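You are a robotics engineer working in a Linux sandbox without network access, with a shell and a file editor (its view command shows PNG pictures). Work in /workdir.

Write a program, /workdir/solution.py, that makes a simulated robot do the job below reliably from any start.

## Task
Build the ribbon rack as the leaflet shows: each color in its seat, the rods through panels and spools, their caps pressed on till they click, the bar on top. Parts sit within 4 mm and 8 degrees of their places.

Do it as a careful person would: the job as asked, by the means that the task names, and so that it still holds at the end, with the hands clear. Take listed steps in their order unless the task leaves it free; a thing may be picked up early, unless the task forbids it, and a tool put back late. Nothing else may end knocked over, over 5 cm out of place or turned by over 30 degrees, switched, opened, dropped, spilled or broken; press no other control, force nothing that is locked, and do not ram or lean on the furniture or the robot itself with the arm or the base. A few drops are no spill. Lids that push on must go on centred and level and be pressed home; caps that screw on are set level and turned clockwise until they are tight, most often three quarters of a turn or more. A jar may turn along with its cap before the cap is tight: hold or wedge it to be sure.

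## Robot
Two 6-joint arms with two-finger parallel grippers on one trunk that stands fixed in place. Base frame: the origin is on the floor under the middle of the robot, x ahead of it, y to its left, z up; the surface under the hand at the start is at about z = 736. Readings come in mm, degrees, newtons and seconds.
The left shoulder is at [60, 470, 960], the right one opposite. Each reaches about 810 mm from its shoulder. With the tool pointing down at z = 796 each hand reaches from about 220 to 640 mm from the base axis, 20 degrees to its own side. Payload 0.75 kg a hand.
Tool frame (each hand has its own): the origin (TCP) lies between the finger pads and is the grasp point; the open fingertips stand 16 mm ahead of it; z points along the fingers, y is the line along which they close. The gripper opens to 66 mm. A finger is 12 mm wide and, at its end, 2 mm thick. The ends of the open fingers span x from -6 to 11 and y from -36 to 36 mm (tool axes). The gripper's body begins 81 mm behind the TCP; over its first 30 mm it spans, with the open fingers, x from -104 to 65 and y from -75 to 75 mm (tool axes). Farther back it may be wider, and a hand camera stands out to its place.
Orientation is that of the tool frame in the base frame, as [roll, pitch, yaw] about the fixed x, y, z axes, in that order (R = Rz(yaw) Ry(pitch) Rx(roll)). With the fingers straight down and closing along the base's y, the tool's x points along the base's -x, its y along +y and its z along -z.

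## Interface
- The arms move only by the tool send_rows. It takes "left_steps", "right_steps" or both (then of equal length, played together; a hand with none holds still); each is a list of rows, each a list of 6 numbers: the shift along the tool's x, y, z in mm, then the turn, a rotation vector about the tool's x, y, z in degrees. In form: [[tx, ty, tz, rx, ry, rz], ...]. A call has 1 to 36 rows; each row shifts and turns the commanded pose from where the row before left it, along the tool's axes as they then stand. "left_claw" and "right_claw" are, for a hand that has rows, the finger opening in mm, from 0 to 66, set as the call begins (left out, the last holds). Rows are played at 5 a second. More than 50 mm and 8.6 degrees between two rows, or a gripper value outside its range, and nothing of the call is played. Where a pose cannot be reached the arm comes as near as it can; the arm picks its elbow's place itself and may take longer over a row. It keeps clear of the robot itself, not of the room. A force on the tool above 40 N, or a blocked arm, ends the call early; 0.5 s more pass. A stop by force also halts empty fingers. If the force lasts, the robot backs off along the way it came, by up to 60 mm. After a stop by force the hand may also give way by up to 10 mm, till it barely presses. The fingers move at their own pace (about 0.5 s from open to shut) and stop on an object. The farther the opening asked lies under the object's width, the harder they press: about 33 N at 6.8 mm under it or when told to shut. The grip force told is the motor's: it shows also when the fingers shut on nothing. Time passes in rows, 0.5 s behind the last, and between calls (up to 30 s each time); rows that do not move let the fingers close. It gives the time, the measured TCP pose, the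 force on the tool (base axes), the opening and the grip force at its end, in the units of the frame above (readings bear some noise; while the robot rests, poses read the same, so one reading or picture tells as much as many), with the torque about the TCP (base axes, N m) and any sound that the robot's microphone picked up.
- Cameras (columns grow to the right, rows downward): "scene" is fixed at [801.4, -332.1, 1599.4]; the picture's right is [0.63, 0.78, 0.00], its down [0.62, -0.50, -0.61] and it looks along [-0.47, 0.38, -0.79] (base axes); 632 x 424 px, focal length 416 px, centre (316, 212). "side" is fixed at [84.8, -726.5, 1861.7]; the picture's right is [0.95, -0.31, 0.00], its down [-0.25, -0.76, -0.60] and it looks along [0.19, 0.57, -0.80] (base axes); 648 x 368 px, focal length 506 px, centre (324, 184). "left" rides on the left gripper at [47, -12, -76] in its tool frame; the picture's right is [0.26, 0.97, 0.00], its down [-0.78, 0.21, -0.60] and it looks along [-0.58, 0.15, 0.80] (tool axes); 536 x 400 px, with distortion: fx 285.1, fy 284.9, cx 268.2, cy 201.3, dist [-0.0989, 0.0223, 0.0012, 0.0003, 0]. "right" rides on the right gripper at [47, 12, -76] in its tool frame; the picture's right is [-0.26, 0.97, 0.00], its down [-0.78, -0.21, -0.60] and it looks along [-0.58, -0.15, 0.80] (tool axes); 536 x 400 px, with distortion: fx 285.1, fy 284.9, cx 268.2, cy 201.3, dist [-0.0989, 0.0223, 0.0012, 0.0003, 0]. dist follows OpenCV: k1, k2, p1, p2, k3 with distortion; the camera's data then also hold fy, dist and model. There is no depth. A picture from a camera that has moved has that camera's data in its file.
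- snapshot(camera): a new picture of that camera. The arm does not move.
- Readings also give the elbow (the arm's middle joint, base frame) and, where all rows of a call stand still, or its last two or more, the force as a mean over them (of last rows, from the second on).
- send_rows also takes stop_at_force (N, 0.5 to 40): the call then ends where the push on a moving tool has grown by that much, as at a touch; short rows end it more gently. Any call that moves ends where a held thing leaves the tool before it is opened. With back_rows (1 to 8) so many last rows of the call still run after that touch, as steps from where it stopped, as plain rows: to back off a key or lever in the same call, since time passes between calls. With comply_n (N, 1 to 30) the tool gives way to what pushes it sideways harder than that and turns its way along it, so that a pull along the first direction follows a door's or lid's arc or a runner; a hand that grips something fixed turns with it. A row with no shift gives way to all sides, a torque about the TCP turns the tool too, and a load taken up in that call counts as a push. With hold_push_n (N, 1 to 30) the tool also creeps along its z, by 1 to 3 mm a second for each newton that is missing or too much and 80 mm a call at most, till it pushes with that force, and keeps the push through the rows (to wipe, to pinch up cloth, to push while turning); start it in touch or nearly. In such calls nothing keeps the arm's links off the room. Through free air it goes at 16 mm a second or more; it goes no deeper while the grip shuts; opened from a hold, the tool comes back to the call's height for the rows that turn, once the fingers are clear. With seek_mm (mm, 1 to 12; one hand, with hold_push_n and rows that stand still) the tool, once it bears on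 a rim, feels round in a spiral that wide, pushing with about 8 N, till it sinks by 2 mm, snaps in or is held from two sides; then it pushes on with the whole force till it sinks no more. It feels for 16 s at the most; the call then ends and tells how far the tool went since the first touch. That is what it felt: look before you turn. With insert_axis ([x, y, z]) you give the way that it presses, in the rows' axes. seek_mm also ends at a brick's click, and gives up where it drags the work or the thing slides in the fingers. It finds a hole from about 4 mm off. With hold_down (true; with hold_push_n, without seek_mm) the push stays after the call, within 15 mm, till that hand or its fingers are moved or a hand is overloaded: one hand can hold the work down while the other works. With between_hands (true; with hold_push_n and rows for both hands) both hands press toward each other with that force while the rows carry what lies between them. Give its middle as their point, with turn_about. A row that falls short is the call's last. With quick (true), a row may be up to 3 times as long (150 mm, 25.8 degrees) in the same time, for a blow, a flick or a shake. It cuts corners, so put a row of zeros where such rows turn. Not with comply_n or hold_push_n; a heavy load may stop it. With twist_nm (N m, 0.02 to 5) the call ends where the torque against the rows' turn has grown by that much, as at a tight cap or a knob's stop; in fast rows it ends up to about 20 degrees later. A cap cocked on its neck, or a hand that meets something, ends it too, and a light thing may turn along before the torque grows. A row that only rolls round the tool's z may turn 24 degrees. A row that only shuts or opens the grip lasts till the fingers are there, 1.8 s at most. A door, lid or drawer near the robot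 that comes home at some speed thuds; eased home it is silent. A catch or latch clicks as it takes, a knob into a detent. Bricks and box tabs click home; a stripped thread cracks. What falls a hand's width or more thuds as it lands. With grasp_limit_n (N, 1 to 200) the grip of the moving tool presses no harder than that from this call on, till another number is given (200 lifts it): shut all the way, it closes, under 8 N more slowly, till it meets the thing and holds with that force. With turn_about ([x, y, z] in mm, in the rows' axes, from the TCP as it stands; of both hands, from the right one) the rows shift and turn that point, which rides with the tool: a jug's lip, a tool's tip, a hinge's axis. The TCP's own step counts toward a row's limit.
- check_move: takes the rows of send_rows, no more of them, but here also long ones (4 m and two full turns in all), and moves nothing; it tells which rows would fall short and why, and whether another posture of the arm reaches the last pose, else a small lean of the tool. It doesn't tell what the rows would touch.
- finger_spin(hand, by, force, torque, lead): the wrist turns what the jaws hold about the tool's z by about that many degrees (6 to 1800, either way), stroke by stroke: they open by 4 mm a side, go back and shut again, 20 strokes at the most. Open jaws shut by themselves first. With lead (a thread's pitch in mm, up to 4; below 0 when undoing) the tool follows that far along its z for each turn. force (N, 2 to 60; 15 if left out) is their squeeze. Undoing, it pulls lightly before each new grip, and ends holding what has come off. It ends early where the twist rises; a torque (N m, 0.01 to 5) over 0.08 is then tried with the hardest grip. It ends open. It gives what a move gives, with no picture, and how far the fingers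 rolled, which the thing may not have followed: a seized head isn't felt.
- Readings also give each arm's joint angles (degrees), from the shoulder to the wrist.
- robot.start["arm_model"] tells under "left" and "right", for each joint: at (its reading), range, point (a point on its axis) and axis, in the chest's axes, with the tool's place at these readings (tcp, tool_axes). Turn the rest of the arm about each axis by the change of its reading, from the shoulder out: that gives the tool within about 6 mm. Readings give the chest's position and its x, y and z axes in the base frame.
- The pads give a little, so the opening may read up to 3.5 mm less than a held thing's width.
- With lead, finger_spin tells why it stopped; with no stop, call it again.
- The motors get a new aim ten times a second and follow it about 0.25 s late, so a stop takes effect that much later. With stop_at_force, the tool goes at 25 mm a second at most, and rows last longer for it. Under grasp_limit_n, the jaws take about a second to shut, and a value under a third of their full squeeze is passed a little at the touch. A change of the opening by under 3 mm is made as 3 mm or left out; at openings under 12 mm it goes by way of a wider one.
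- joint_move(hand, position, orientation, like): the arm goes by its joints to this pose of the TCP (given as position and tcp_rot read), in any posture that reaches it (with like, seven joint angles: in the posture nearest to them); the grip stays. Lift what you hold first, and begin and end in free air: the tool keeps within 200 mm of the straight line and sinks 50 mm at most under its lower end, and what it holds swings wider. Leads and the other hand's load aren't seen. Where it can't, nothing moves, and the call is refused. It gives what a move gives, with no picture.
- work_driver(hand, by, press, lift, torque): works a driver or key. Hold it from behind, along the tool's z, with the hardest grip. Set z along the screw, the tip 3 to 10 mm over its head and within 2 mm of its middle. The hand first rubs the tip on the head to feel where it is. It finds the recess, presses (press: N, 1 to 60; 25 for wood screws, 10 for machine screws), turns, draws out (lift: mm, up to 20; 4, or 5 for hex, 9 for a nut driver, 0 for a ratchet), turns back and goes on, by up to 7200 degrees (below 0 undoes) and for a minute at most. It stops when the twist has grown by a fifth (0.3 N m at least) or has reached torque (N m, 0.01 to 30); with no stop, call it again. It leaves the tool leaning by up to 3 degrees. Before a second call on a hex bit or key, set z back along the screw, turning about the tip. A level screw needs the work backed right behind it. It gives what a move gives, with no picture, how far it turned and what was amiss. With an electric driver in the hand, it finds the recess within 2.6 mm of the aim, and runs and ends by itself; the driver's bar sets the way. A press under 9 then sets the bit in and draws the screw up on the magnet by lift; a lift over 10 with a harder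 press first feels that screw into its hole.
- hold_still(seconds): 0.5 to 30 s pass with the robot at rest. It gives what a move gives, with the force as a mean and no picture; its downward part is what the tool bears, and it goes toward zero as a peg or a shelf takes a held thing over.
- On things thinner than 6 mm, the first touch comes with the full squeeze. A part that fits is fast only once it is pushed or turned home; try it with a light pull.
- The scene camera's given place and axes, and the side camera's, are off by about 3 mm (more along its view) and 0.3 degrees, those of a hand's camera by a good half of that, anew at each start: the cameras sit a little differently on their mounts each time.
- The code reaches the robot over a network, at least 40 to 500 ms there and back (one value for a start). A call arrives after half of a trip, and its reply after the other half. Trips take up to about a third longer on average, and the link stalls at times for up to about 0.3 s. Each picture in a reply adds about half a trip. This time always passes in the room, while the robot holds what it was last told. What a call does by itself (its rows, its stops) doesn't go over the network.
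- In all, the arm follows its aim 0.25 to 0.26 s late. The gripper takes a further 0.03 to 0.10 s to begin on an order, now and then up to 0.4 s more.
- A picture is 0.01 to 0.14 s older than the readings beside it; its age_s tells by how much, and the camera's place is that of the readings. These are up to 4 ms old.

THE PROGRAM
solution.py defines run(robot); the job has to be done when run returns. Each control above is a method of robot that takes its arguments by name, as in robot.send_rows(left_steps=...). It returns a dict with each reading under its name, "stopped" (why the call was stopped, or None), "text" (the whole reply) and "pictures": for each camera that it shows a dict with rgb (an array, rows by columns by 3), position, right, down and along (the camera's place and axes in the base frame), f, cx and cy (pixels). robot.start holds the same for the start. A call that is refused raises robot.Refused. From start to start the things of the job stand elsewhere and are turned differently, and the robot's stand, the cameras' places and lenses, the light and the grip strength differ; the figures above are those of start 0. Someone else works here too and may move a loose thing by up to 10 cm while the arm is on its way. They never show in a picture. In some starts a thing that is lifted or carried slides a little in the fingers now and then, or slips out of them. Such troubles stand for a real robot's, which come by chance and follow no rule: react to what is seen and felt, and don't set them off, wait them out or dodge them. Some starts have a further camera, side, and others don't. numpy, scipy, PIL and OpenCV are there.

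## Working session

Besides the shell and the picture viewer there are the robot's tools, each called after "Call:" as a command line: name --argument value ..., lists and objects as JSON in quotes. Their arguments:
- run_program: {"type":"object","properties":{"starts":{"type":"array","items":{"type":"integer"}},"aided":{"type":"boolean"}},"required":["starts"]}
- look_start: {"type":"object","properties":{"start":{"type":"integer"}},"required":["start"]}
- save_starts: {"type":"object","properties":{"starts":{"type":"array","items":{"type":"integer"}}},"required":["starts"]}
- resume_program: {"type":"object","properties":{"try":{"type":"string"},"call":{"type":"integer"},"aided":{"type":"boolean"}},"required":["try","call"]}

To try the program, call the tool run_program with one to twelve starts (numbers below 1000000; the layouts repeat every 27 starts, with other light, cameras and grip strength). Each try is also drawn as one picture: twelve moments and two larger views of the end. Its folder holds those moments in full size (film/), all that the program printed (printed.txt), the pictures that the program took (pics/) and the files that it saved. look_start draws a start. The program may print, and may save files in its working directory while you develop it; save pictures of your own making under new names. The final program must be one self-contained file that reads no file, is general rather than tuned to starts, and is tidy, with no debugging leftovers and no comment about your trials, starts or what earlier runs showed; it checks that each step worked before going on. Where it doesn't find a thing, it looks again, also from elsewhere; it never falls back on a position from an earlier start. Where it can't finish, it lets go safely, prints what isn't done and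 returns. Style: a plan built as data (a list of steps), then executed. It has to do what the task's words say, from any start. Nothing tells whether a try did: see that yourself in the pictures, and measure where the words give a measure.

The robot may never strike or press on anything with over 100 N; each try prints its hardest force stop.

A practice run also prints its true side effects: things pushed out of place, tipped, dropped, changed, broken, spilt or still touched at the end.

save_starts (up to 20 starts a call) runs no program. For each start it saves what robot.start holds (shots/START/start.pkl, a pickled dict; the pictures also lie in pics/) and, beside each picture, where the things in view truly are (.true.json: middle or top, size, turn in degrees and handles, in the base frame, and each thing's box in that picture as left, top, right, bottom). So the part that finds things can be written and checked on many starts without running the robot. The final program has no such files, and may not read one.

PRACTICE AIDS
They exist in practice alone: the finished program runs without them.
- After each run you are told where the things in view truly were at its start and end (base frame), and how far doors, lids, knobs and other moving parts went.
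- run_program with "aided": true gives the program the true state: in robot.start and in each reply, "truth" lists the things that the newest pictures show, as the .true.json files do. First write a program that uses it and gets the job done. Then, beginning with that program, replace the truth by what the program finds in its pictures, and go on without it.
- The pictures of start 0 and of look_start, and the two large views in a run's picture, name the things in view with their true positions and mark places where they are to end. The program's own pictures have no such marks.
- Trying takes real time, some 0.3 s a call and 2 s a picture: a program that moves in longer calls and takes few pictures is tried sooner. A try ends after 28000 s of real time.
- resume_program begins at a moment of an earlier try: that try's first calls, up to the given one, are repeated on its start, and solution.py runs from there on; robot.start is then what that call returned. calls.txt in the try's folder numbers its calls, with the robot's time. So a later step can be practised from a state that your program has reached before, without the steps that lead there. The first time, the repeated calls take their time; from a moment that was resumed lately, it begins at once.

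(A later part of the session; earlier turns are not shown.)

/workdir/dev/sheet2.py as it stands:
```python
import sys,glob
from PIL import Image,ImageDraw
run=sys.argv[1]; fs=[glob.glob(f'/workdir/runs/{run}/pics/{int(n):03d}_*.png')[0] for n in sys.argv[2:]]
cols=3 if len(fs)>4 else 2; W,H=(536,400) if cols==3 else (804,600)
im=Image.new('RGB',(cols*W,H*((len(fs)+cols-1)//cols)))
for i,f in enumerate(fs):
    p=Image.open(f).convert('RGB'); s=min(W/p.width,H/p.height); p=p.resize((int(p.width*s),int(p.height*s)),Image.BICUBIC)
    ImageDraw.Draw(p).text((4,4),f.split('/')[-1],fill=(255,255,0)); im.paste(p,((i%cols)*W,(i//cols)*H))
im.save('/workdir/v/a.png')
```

View /workdir/v/b.png

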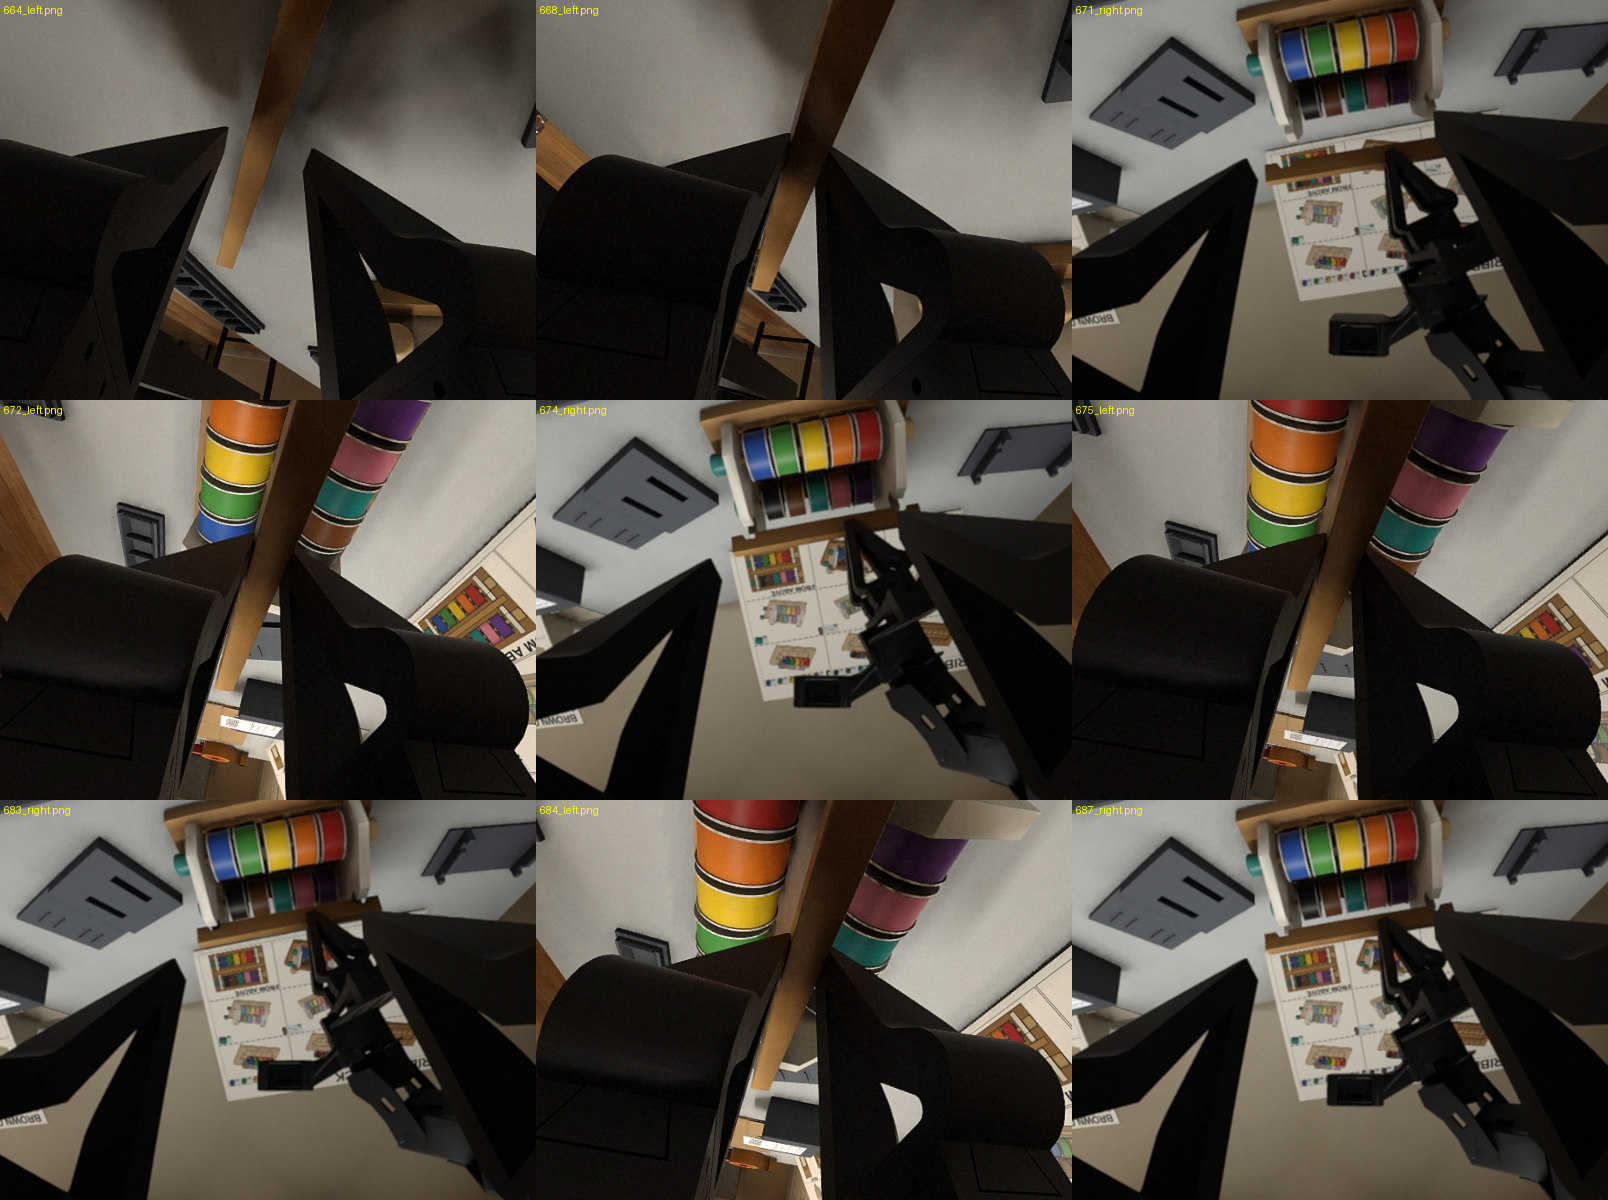

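```bash
cd /workdir && sed -n 1185,1640p solution.py
```

```text
def free_play(name, spread):
    """The spread without the turn about a round part's own axis, which neither shows nor matters."""
    return spread * (1, 1, 1, kind_of(name) not in ROUND, 1, 1)


HELD_UP = 11.0  # how far short a hand never falls in free air
BASE_WEIGHT = 3.0  # the other parts are too light to matter


class Body:
    """The robot's arms and cameras, and the world that their readings keep up to date."""

    def __init__(self, robot):
        self.robot, self.world, self.clicked = robot, World(), False
        self.cameras = [camera for camera in CAMERAS if camera in robot.start["pictures"]]
        self.bareness = np.zeros(len(TABLE_SPOTS))  # above 0 where nothing unknown stands
        self._read(robot.start)
        self.drives = {hand: Drive(hand, self.world.joints[hand]) for hand in HANDS}
        for camera in self.cameras:
            sight = Sight(camera, Picture(robot.start["pictures"][camera]))
            if camera in HANDS:
                mount = inverse(self.world.pose(camera)) @ sight.picture.told_pose
                self.world.put(sight.frame, camera, mount, play((1.8, 1.8, 2.6), 0.2))
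                sight.fit(self.world, [camera])
            else:
                self.world.put(sight.frame, None, sight.picture.told_pose, play((3, 3, 6), 0.35))

    def _listen(self, reply):
        self.clicked |= any(sound in str(reply.get("heard")) for sound in ("snap", "click"))
        return reply

    def _read(self, reply):
        self.reply = self._listen(reply)
        for hand in HANDS:
            pose = shift(*reply[f"{hand}_position"])
            pose[:3, :3] = Rotation.from_euler("xyz", reply[f"{hand}_tcp_rot"], degrees=True).as_matrix()
            joints = np.delete(reply[f"{hand}_joint angles"], 2) * DEG
            slopes = (adjoint(inverse(pose)) @ joint_twists(hand, joints))[:3]
            joints += np.linalg.pinv(slopes) @ step_between(tool_pose(hand, joints), pose)[:3]
            self.world.read_arm(hand, joints, reply[f"{hand}_gripper_width"])

    def snapshot(self, camera):
        return Sight(camera, Picture(self._listen(self.robot.snapshot(camera=camera))["pictures"][camera]))

    def send(self, rows, **claws):
        """Plays the rows of one hand or of both."""
        count = max(map(len, rows.values()))
        for first in range(0, count, MOST_ROWS):
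            steps = {f"{hand}_steps": (own + [STILL] * (count - len(own)))[first:first + MOST_ROWS]
                     for hand, own in rows.items()}
            try:
                self._read(self.robot.send_rows(**steps, **{f"{hand}_claw": float(claws[hand]) for hand in claws}))
                fault = self.reply["stopped"] or ("out of reach" if "out of reach" in self.reply["text"] else None)
            except self.robot.Refused as refusal:
                fault = refusal
            if fault:
                for hand in rows:
                    self.drives[hand].lose_track(self.world.joints[hand])
                raise Trouble(f"a move was cut short: {fault}")

    def torques(self, hand, readings, force):
        """The joints' torques in N m by which the fingertips exert a force."""
        joints = self.world.true_joints(hand, readings)
        moment = np.cross(apply(tool_pose(hand, joints), 10 * Z), force)
        return joint_twists(hand, joints).T @ np.r_[force, moment] / 1000

    def follow(self, hand, waypoints, pace, claw=None, touching=False, push=np.zeros((2, 3))):
        """Moves through joint readings, with a push that changes evenly from one force to another."""
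        drive, start = self.drives[hand], self.world.joints[hand]
        path, load = paced(hand, [start, *waypoints], pace), BASE_WEIGHT * Z * ("base" in self.world.things(hand))
        forces = load + np.linspace(*push, len(path) + 1)
        torques = [self.torques(hand, joints, force) for joints, force in zip((start, *path), forces)]
        self.send({hand: drive.rows(start, path, torques)}, **({} if claw is None else {hand: claw}))
        began, aimed, ended = (tool_pose(hand, joints)[:3, 3]
                               for joints in (start, waypoints[-1], self.world.joints[hand]))
        if not touching and np.linalg.norm(aimed - ended) > HELD_UP:
            self.send({hand: drive.rows(self.world.joints[hand], [self.world.joints[hand]])})
            raise Trouble(f"something holds the {hand} hand up")
        if not touching or (np.linalg.norm(aimed - began) > 30 and (aimed - ended) @ unit(aimed - began) < 2):
            drive.learn(start, self.world.joints[hand])

    def set_claw(self, hand, opening):
        self.send({hand: [STILL] * 4}, **{hand: opening})

    def regain_track(self, hand):
        """In free air: sets the commanded pose to a known one, from which rows can be reckoned."""
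        drive = self.drives[hand]
        if not drive.exact:
            angles = Rotation.from_matrix(drive.command[:3, :3]).as_euler("xyz", degrees=True)
            with contextlib.suppress(self.robot.Refused):
                self._read(self.robot.joint_move(hand=hand, position=drive.command[:3, 3].tolist(),
                                                 orientation=angles.tolist(), like=self.reply[f"{hand}_joint angles"]))
                drive.exact = True


# ---------------------------------------------------------------------------------------------------
# Moving and looking

FAST, STEADY, SLOW = 32.0, 12.0, 4.0  # mm a row
HOVER, LIFT, STAND_OFF = 60.0, 45.0, 30.0  # before a part that is taken, over its holder, before its seat
RUN_UP, LEAST_RUN, WIDE_OPEN = 16.0, 0.4 * DEG, 66.0
WELL_MATCHED, EVIDENT, HALF_MATCHED, UNMATCHED, CLEARLY_BETTER = 0.75, 0.55, 0.48, 0.22, 0.18
PADS = shift(z=10)  # where the fingers hold a part
SLIDE, FAR_SLIDE = play((4, 0.5, 4), (3, 8, 3)), play((11, 0.3, 11), (1, 13, 1))  # between the pads
LOOKOUTS = [(280, 200, 20, -12), (280, 280, -40, -12), (280, 360, 0, -12), (300, 450, 50, -5), (340, 200, -30, 0),
            (400, 330, -35, 0), (330, 560, 30, -12), (440, 380, -15, -10)]  # x, y outward, turn outward, lean
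PARKING = (300, 440, 0, 0)
SEARCH_ORDER = ["stand", "second tray", "base", "cradle", "first tray", "bar",
                *(part for parts in PACKING.values() for part in parts)]
CONVINCING = collections.defaultdict(lambda: 0.35, stand=0.5, base=0.55, rack=0.37, cradle=0.5, bar=0.42, panel=1.0)
RESTING = collections.defaultdict(
    lambda: [np.eye(4)],
    spool=[shift(z=23), shift(z=11.1) @ turn(Y, 90 * DEG)],
    cap=[shift(z=11), shift(z=8.5) @ turn(Y, 90 * DEG), shift(z=8.5) @ turn(Y, -90 * DEG)],
    rod=[shift(z=11) @ turn(Y, 2.4 * DEG)],
    panel=[shift(z=TENON_LENGTH), shift(z=5) @ turn(Y, 90 * DEG), shift(z=22) @ turn(Y, 50 * DEG)],
    bar=[np.eye(4), shift(z=6) @ turn(X, 90 * DEG)])


def lookout(hand, x, y, yaw, lean):
    return shift(x, -SIDE[hand] * y, 1060) @ turn(Z, -SIDE[hand] * yaw * DEG) @ turn(Y, np.pi - lean * DEG)


def other(hand):
    return HANDS[hand == "left"]


class Mover(Body):
    """Brings hands, and what they hold, to where they are wanted, by sight."""

    def room(self, hand, tools, balls, without=()):
        """How far spheres that ride on the tool stay from everything else, for each tool pose."""
        world = self.world
        obstacles = [(SHAPES[name], world.pose(name)) for name in world.things()
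                     if not {hand, *without} & set(world.lineage(name))] + [(PLATFORM, np.eye(4))]
        if other(hand) not in without:
            obstacles += [(HAND_BULK, world.pose(other(hand))),
                          (FOREARM_BULK, link_frames(other(hand), world.joints[other(hand)])[0][2])]
        return clearance(tools, balls, obstacles, world.pose("table")[2, 3])

    def _line(self, hand, start, goal):
        step = step_between(start, goal)
        count = 1 + int(np.linalg.norm(step[:3]) / 10)
        low, high = JOINT_RANGE[0] - 4 * DEG, JOINT_RANGE[1] + 4 * DEG
        return [np.clip(self.world.readings_for(hand, start @ from_step(step * share)), low, high)
                for share in np.arange(1, count + 1) / count]

    def slide(self, hand, goal, pace=STEADY, **how):
        """Moves the tool along a straight line."""
        self.follow(hand, self._line(hand, self.world.pose(hand), goal), pace, **how)

    def travel(self, hand, goal):
        """Swings the tool to a pose in free air, as high as it takes to pass over everything. Empty fingers open."""
        world, start = self.world, self.world.pose(hand)
        load = world.things(hand)
        balls = np.vstack([hand_balls(world.opening[hand] if load else WIDE_OPEN)]
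                          + [part_balls(SHAPES[name], world.pose(name, hand)) for name in load])
        routes = []
        for height in world.pose("table")[2, 3] + np.arange(80 if load else 130, 330, 25):
            up, over = (shift(z=max(0, height - pose[2, 3])) @ pose for pose in (start, goal))
            rise, fall = self._line(hand, start, up), self._line(hand, over, over) + self._line(hand, over, goal)
            swing = list(np.linspace(rise[-1], fall[0], 24))
            tools = np.array([tool_pose(hand, world.true_joints(hand, joints)) for joints in swing])
            routes.append((self.room(hand, tools, balls).min(), rise + swing + fall))
            if routes[-1][0] > 22:
                break
        self.regain_track(hand)
        for name in load:
            world.loosen(name, free_play(name, play(1, 1.5)))
        self.follow(hand, max(routes, key=lambda route: route[0])[1], FAST, None if load else WIDE_OPEN)

    def park(self, hand):
        if gap_between(self.world.pose(hand), lookout(hand, *PARKING))[0] > 50:
            self.travel(hand, lookout(hand, *PARKING))

    def approach(self, hand, goal, way, **how):
        """Comes to a tool pose from one side, by a run-up in which every joint turns and so takes up its friction."""
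        end = self.world.readings_for(hand, goal)
        run = end - self.world.readings_for(hand, shift(*RUN_UP * way) @ goal)
        run = np.where(run < -LEAST_RUN / 5, -1, 1) * np.maximum(np.abs(run), LEAST_RUN)
        self.follow(hand, [end - run, end], STEADY, **how)

    def align(self, hand, goal, way, frame, points, tolerance):
        """Approaches a tool pose till some points, given in a frame that rides on the tool, are where it wants them."""
        blocked = 0
        for attempt in range(6):
            self.approach(hand, goal, way)
            miss = apply(inverse(goal @ frame) @ self.world.pose(hand) @ frame, points) - points
            if np.all(np.abs(miss) < np.multiply(tolerance, 1 + attempt / 5)):
                return
            blocked += np.abs(miss).max() > 4.5
            if blocked == 3:
                raise Trouble(f"something is in the {hand} hand's way")

    def insist(self, sight, name, small, large):
        """Fits a thing, allowing for a small motion or else for a large one. If neither will do, it is lost."""
        best = near = sight.tried_fit(self.world, name, free_play(name, small))
        if near.match < WELL_MATCHED and near.in_view > 0.1:
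            unsure = self.world.copy()
            if name in PACKING:
                unsure.waver()
            far = sight.tried_fit(unsure, name, free_play(name, large))
            if far.match > max(near.match, UNMATCHED) + CLEARLY_BETTER and far.evidence > 1.3 * near.evidence:
                best = far
        # The bar's long edges match anywhere along them.
        misleading = name == "bar" and (near.match < HALF_MATCHED or sight.bar_shift(best.world) > 7)
        if best.match > UNMATCHED and not misleading:
            self.world.become(best.world)
        elif best.in_view > 0.2:
            self.world.forget(name)
            raise Trouble(f"the {name} is not where it was")

    def fit_evident(self, sight, names):
        """Fits those of the things that stand on the table and that the picture shows beyond doubt."""
        for name in names:
            if self.world.parent[name] == "table":
                fit = sight.tried_fit(self.world, name, play(0, 0))
                if fit.match > EVIDENT and fit.in_view > min(0.7, self.world.doubt(name, sight.frame) / 30):
                    self.world.become(fit.world)

    def fit_held(self, sight, name):
        """Fits a held part. The worse it matches, the farther it is sought along the fingers' faces."""
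        hand = self.world.parent[name]
        pads = self.world.pose(hand, name) @ PADS
        best = near = sight.tried_fit(self.world, name, play(0.15, 0.2), pads)
        poor_view = near.in_view < 0.1 or (name == "bar" and sight.frame == f"{hand} camera")
        for number, spread in enumerate([SLIDE, FAR_SLIDE] + [SLIDE] * 20):
            if poor_view or best.match > (WELL_MATCHED if number < 2 else UNMATCHED + CLEARLY_BETTER):
                break
            far = sight.tried_fit(self.world, name, spread, pads, sight.random.normal(0, FAR_SLIDE) * (number >= 2))
            if far.match > max(best.match, max(near.match, UNMATCHED) + CLEARLY_BETTER):
                best = far
        if best.match > (HALF_MATCHED if poor_view else UNMATCHED):
            self.world.become(best.world)

    def fit_sweep(self, sight, name, most, spread, about=np.eye(4)):
        """Fits a part anew from many poses, up to a step (in the axes of a pose) to either side."""
        shares = np.linspace(-1, 1, 21)
        fits = [sight.tried_fit(self.world, name, spread, about, share * most) for share in shares]
        best = np.argmax([fit.match for fit in fits] - 0.05 * np.abs(shares))
        self.world.become(fits[best].world)

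    def look(self, hand, *focus):
        """Corrects the world by a hand's picture: first what the hand holds, then the focus, then the rest."""
        sight, world = self.snapshot(hand), self.world
        main = dict.fromkeys(world.lineage(name)[-2] for name in (*world.things(hand), *focus) if name != "table")
        for name in main:
            if world.parent[name] in HANDS:
                self.fit_held(sight, name)
            else:
                self.insist(sight, name, play(0, 0), play((8, 8, 0), (0, 0, 5)) if name in PACKING else play(8, 15))
        self.fit_evident(sight, [name for name in world.things() if name not in main])
        return sight

    def watch(self, hand, point, best_view):
        """Brings an empty hand to where its camera has a good view of a point. False if there is no such place.

        A view is given by its turn from the hand's own side toward the robot's, its lean and its distance.
        """
        views = np.array(list(itertools.product(range(-60, 91, 15), range(5, 66, 10), range(130, 260, 30))))
        tools = np.array([shift(*point) @ turn(Z, (90 - side) * SIDE[hand] * DEG) @ turn(Y, np.pi - lean * DEG)
                          @ shift(0.35 * distance, 0, -distance) for side, lean, distance in views])
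        costs = strain(hand, tools) + np.sum(((views - best_view) / (50, 30, 100)) ** 2, 1)
        costs[self.room(hand, tools, hand_balls(WIDE_OPEN)) < 35] = np.inf
        if np.isfinite(costs.min()):
            self.travel(hand, tools[costs.argmin()])
        return np.isfinite(costs.min())

    def rummage(self, sights, name, guesses):
        """Varies guesses at a part that may lie on other things. Gives the best, after its rating in two pictures."""
        shape, random = SHAPES[name], np.random.default_rng(0)
        others = [(SHAPES[thing], self.world.pose(thing, "table")) for thing in self.world.things()]

        def rated(guess):
            fits = [(sight.edge_match(guess, [name]), sight.colour_match(guess, [name])[0]) for sight in sights]
            qualities = sorted(edges.match * colours * min(1, 1.5 * edges.in_view) for edges, colours in fits)
            sunk = -clearance(guess.pose(name, "table")[None], np.insert(shape.corners, 3, 0, axis=1), others, 0)[0]
            return np.mean(qualities[-2:]) - 0.02 * max(0, sunk - 4) * (guess.parent[name] == "table"), guess

        pool = sorted(map(rated, guesses), key=lambda entry: -entry[0])
        for sight in sights * (240 // len(sights)):
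            if pool[0][0] > 0.65:
                break
            pose = pool[int(random.exponential(3)) % len(pool)][1].pose(name, "table")
            middle, eye = apply(pose, shape.corners.mean(0)), self.world.pose(random.choice(sights).frame, "table")
            moved = unit(eye[:3, 3] - middle) * max(random.normal(0, 15), 5 - middle[2]) + random.normal(0, (6, 6, 0))
            turned = turn(random.choice([Z, *pose[:3, :3].T]), random.standard_cauchy() * 20 * DEG)
            varied = shift(*middle + moved) @ turned @ shift(*-middle) @ pose
            guess = sight.supposing(self.world, name, varied, propped=True)
            sight.fit(guess, [name])
            pool = sorted([*pool, rated(guess)], key=lambda entry: -entry[0])
        return pool[0]

    def spot(self, sights, name, strictness):
        """Puts a thing into the world if the pictures show it."""
        world, odds = self.world, np.ones(len(TABLE_SPOTS))
        homes = [(holder, parts[name]) for holder, parts in PACKING.items() if name in parts]
        astray = name in SEATS and name in world.local
        if astray:  # likely near where it was, unless it rolls, and not on the clutter
            homes.append(("base", SEATS[name].pose))
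            away = np.linalg.norm((TABLE_SPOTS - world.local[name][:3, 3])[:, :2], axis=1)
            odds = np.clip(1.8 - away / 150, 0.6 if kind_of(name) in ROUND else 0.3, 1) / (1 + (self.bareness < 0))
        restings = RESTING[kind_of(name)][:None if astray else 1]
        guesses = [(sight.judge(guess, name), guess, sight) for sight in sights
                   for guess in sight.guesses(world, name, restings, homes, odds)]
        quality, found, source = max(guesses, key=lambda guess: guess[0], default=(0, None, None))
        rating = 0
        if astray and guesses:
            (rating, found), source = self.rummage(sights, name, [guess for _, guess, _ in guesses]), None
        kind = "rack" if name == "base" and "base" in world.parent.values() else kind_of(name)
        if rating > 0.5 or quality > strictness * CONVINCING[kind]:
            world.become(found)
            self.bareness[spots_under(name, world.pose(name, "table")) & (name in PACKING)] = np.inf
            for sight in sights:
                if sight is not source:
                    self.fit_evident(sight, [name])

    def search(self, names, if_seen=()):
        """Finds things on the table, looking from one lookout after the other."""
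        world = self.world
        for number, place in enumerate(LOOKOUTS):
            for hand in HANDS:
                self.travel(hand, lookout(hand, *place))
            sights = [self.snapshot(camera) for camera in reversed(self.cameras)]
            for sight in sights:
                self.fit_evident(sight, world.things())
            for name in (*names, *if_seen):
                if not world.lineage(name):
                    self.spot(sights, name, min(1, 1.2 - number / 12))
            self.bareness += sum(sight.bareness(world) for sight in sights[-len(HANDS):])
            if all(world.lineage(name) for name in names) and (number >= 2 or not if_seen):
                return
        raise Trouble("cannot find the " + ", ".join(name for name in names if not world.lineage(name)))


# ---------------------------------------------------------------------------------------------------
# Choosing hands and grips

# A part's pose in a holder, the direction from which it goes in there, over what length it is guided, at which
# distances from home its way in is checked, which hands may bring it, and a cost for resting there loosely.
Seat = collections.namedtuple("Seat", "pose way entry stages holder hands risk", defaults=[(-0.5,), "base", HANDS, 0])
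# The tool's pose on the part before the fingers shut (aim) and after (grip), and the part's pose in the holder.
Transfer = collections.namedtuple("Transfer", "cost hand aim grip seat goal")
MOST_LEAN, STOPOVER_COST, LET_GO = 72 * DEG, 2.5, 10.0
TABLE_RISK = dict(cap=3, base=3, bar=0)  # the kinds of parts that can wait on the bare table
AWKWARD, HANDY, HANDY_SPOT, MEETING_POINT = 12.0, 3.2, (410, 110), (400, 0, 160)
BETWEEN_ROWS = [Seat(shift(x, 0, PLATE_TOP + TENON_LENGTH) @ turn(Z, 90 * DEG), Z, 45, (12, -1), risk=1.5)
                for x in (-25, 0, 25)]


class Chooser(Mover):
    """Finds out which hand can bring a part to its seat, and with which grip."""

    setbacks = 0  # in the step at hand; after one, other grips and stopovers get a chance

    def way_of(self, seat):
        return self.world.pose(seat.holder)[:3, :3] @ seat.way

    def hold_costs(self, hand, name, tools, way_out, width, opening):
        """For each tool pose on a part: the cost of being there, and of leaving with the part or without it."""
        lean = np.arccos(np.clip(-tools[..., 2, 2], -1, 1))
        costs, upright = np.full(lean.shape, np.inf), lean < MOST_LEAN
        if upright.any():
            tools = tools[upright]
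            passed = np.array([tools, tools @ shift(z=-25), tools @ shift(z=-HOVER), shift(*way_out) @ tools])
            strains = strain(hand, passed)
            effort = (lean[upright] / (60 * DEG)) ** 2 + strains[0] + 0.4 * strains.max(0)
            for poses, gap in zip([tools, *passed], (width - 3, opening, opening, WIDE_OPEN, width - 3)):
                fair = np.flatnonzero(np.isfinite(effort))
                room = self.room(hand, poses[fair], hand_balls(gap), (name, other(hand)))
                brushing = np.select([room > 0.5, room > -2], [0, 7 - 3 * room], np.inf)
                effort[fair] += (np.maximum(0, 4.5 - room) / 3) ** 2 + brushing
            costs[upright] = effort
        return costs

    def taking_costs(self, hand, name, handling):
        """Tool poses on a part that lead to each of its grips (one column a grip), and what they cost."""
        turns = np.vstack(ROLLS[:, None] @ ENDS) if name == "bar" else handling.symmetries
        aims = turns[:, None] @ handling.grips
        tools = self.world.pose(name) @ aims
        return aims, self.hold_costs(hand, name, tools, LIFT * Z, handling.width, handling.opening)

    def best_hold(self, hands, name, handling):
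        """Which of the hands takes hold of a part the most easily, and the tool's pose on the part."""
        aims, costs = map(np.array, zip(*(self.taking_costs(hand, name, handling) for hand in hands)))
        best = np.unravel_index(np.argmin(costs + handling.grip_costs), costs.shape)
        if np.isinf(costs[best]):
            raise Trouble(f"the {name} is out of reach")
        return hands[best[0]], aims[best]

    def putting_costs(self, hand, name, seat, grips, opening=None):
        """The cost of putting a part into a seat, for each of its symmetries and each of those grips."""
        handling = HANDLING[kind_of(name)]
        released = self.world.pose(seat.holder) @ shift(*max(0, seat.stages[-1]) * seat.way) @ seat.pose
        tools = released @ handling.symmetries[:, None] @ grips
        way_out = self.way_of(seat) * (seat.entry + STAND_OFF)
        return (self.hold_costs(hand, name, tools, way_out, handling.width, opening or handling.width + LET_GO)
                + (0 if hand in seat.hands else np.inf))

    def is_free(self, name, place, margin):
        """Whether a thing would stay so far from all others in that place, its holder apart."""
        world, balls = self.world, part_balls(SHAPES[name], place.pose)
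        others = [(SHAPES[thing], world.pose(thing)) for thing in world.things() if thing not in (name, place.holder)]
        return clearance(world.pose(place.holder)[None], balls, others, 0)[0] > margin

    def table_places(self, name, spots, headings, risk=0):
        """Places on the bare table where a thing fits."""
        for spot, angle in itertools.product(np.reshape(spots, (-1, 2)), headings):
            pose = shift(*spot) @ turn(Z, angle * DEG) @ RESTING[kind_of(name)][0]
            place = Seat(pose, Z, 20, (-2,), "table", risk=risk)
            if np.sum(self.bareness[spots_under(name, pose)] < 0) < 4 and self.is_free(name, place, 6):
                yield place

    def stopovers(self, name):
        """Free places where a part can wait to be taken anew."""
        kind = kind_of(name)
        places = [seat for part, seat in SEATS.items() if kind_of(part) == kind and part != name and seat.way[2]]
        places += [Seat(pose, Z, TENON_LENGTH, holder=holder) for holder, parts in PACKING.items()
                   for part, pose in parts.items() if kind_of(part) == kind]
        if kind == "panel":
            places += BETWEEN_ROWS
        if kind in TABLE_RISK:
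            places += self.table_places(name, grid((300, -120), (520, 150), 52), (-135, -90, -45), TABLE_RISK[kind])
        return [place for place in places if self.world.lineage(place.holder) and self.is_free(name, place, 1)]

    def choose(self, name, seat):
        """The best transfer of a part to a seat; or to a stopover, if no one grip serves well at both ends."""
        handling, holder = HANDLING[kind_of(name)], self.world.parent[name]
        whims = functools.partial(np.random.default_rng(self.setbacks).uniform, 0, min(self.setbacks, 3) / 2)
        if holder in HANDS:
            grips, grip_costs = self.world.pose(holder, name)[None], 0
            here = {holder: (grips[None], np.zeros((1, 1)))}
        else:
            grips, grip_costs = handling.grips, handling.grip_costs + whims(len(handling.grips))
            here = {hand: self.taking_costs(hand, name, handling) for hand in HANDS}

        def transfer(hand, place, onward=0):
            (aims, taking), putting = here[hand], self.putting_costs(hand, name, place, grips)
            costs = taking.min(0) + putting.min(0) + grip_costs + onward
            best = costs.argmin()
            return Transfer(costs[best], hand, aims[taking[:, best].argmin(), best], grips[best], place,
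                            place.pose @ handling.symmetries[putting[:, best].argmin()])

        def by_grip(place, opening=None):
            return np.array([self.putting_costs(hand, name, place, handling.grips, opening).min(0) for hand in HANDS])

        choices, finish = [transfer(hand, seat) for hand in here], by_grip(seat)
        if min(choice.cost for choice in choices) > np.min(finish + handling.grip_costs) + STOPOVER_COST:
            places = self.stopovers(name)
            there = np.reshape([by_grip(place, handling.opening) for place in places], (-1, *finish.shape))
            tolls = STOPOVER_COST + whims(len(places)) + [place.risk for place in places]
            for _ in range(3):
                onward = np.min(there + handling.grip_costs + finish, (1, 2)) + tolls
                finish = np.minimum(finish, np.min(there + onward[:, None, None], 0, initial=np.inf))
            choices += [transfer(hand, place, cost) for place, cost in zip(places, onward) if np.isfinite(cost)
                        for hand in here if np.isfinite(here[hand][1].min())]
```

```bash
cd /workdir && cat dev/sheet3.py; python dev/sheet3.py 064_start156 150,0,430,200 671 674 683 687 697 701 710 714 723 731 739 764 && cp v/a.png v/b.png && python dev/sheet2.py 064_start153 505 507 513 516 517 491
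```

```text
import sys,glob
from PIL import Image,ImageDraw
run=sys.argv[1]; box=tuple(map(int,sys.argv[2].split(','))); fs=[glob.glob(f'/workdir/runs/{run}/pics/{int(n):03d}_*.png')[0] for n in sys.argv[3:]]
W=700;H=int(W*(box[3]-box[1])/(box[2]-box[0]))
im=Image.new('RGB',(2*W,H*((len(fs)+1)//2)))
for i,f in enumerate(fs):
    p=Image.open(f).convert('RGB')
    if 'left' in f or 'right' in f: p=p.rotate(180)
    p=p.crop(box).resize((W,H),Image.BICUBIC).point(lambda v:255*(v/255)**.75)
    ImageDraw.Draw(p).text((4,4),f.split('/')[-1],fill=(255,255,0)); im.paste(p,((i%2)*W,(i//2)*H))
im.save('/workdir/v/a.png')
```

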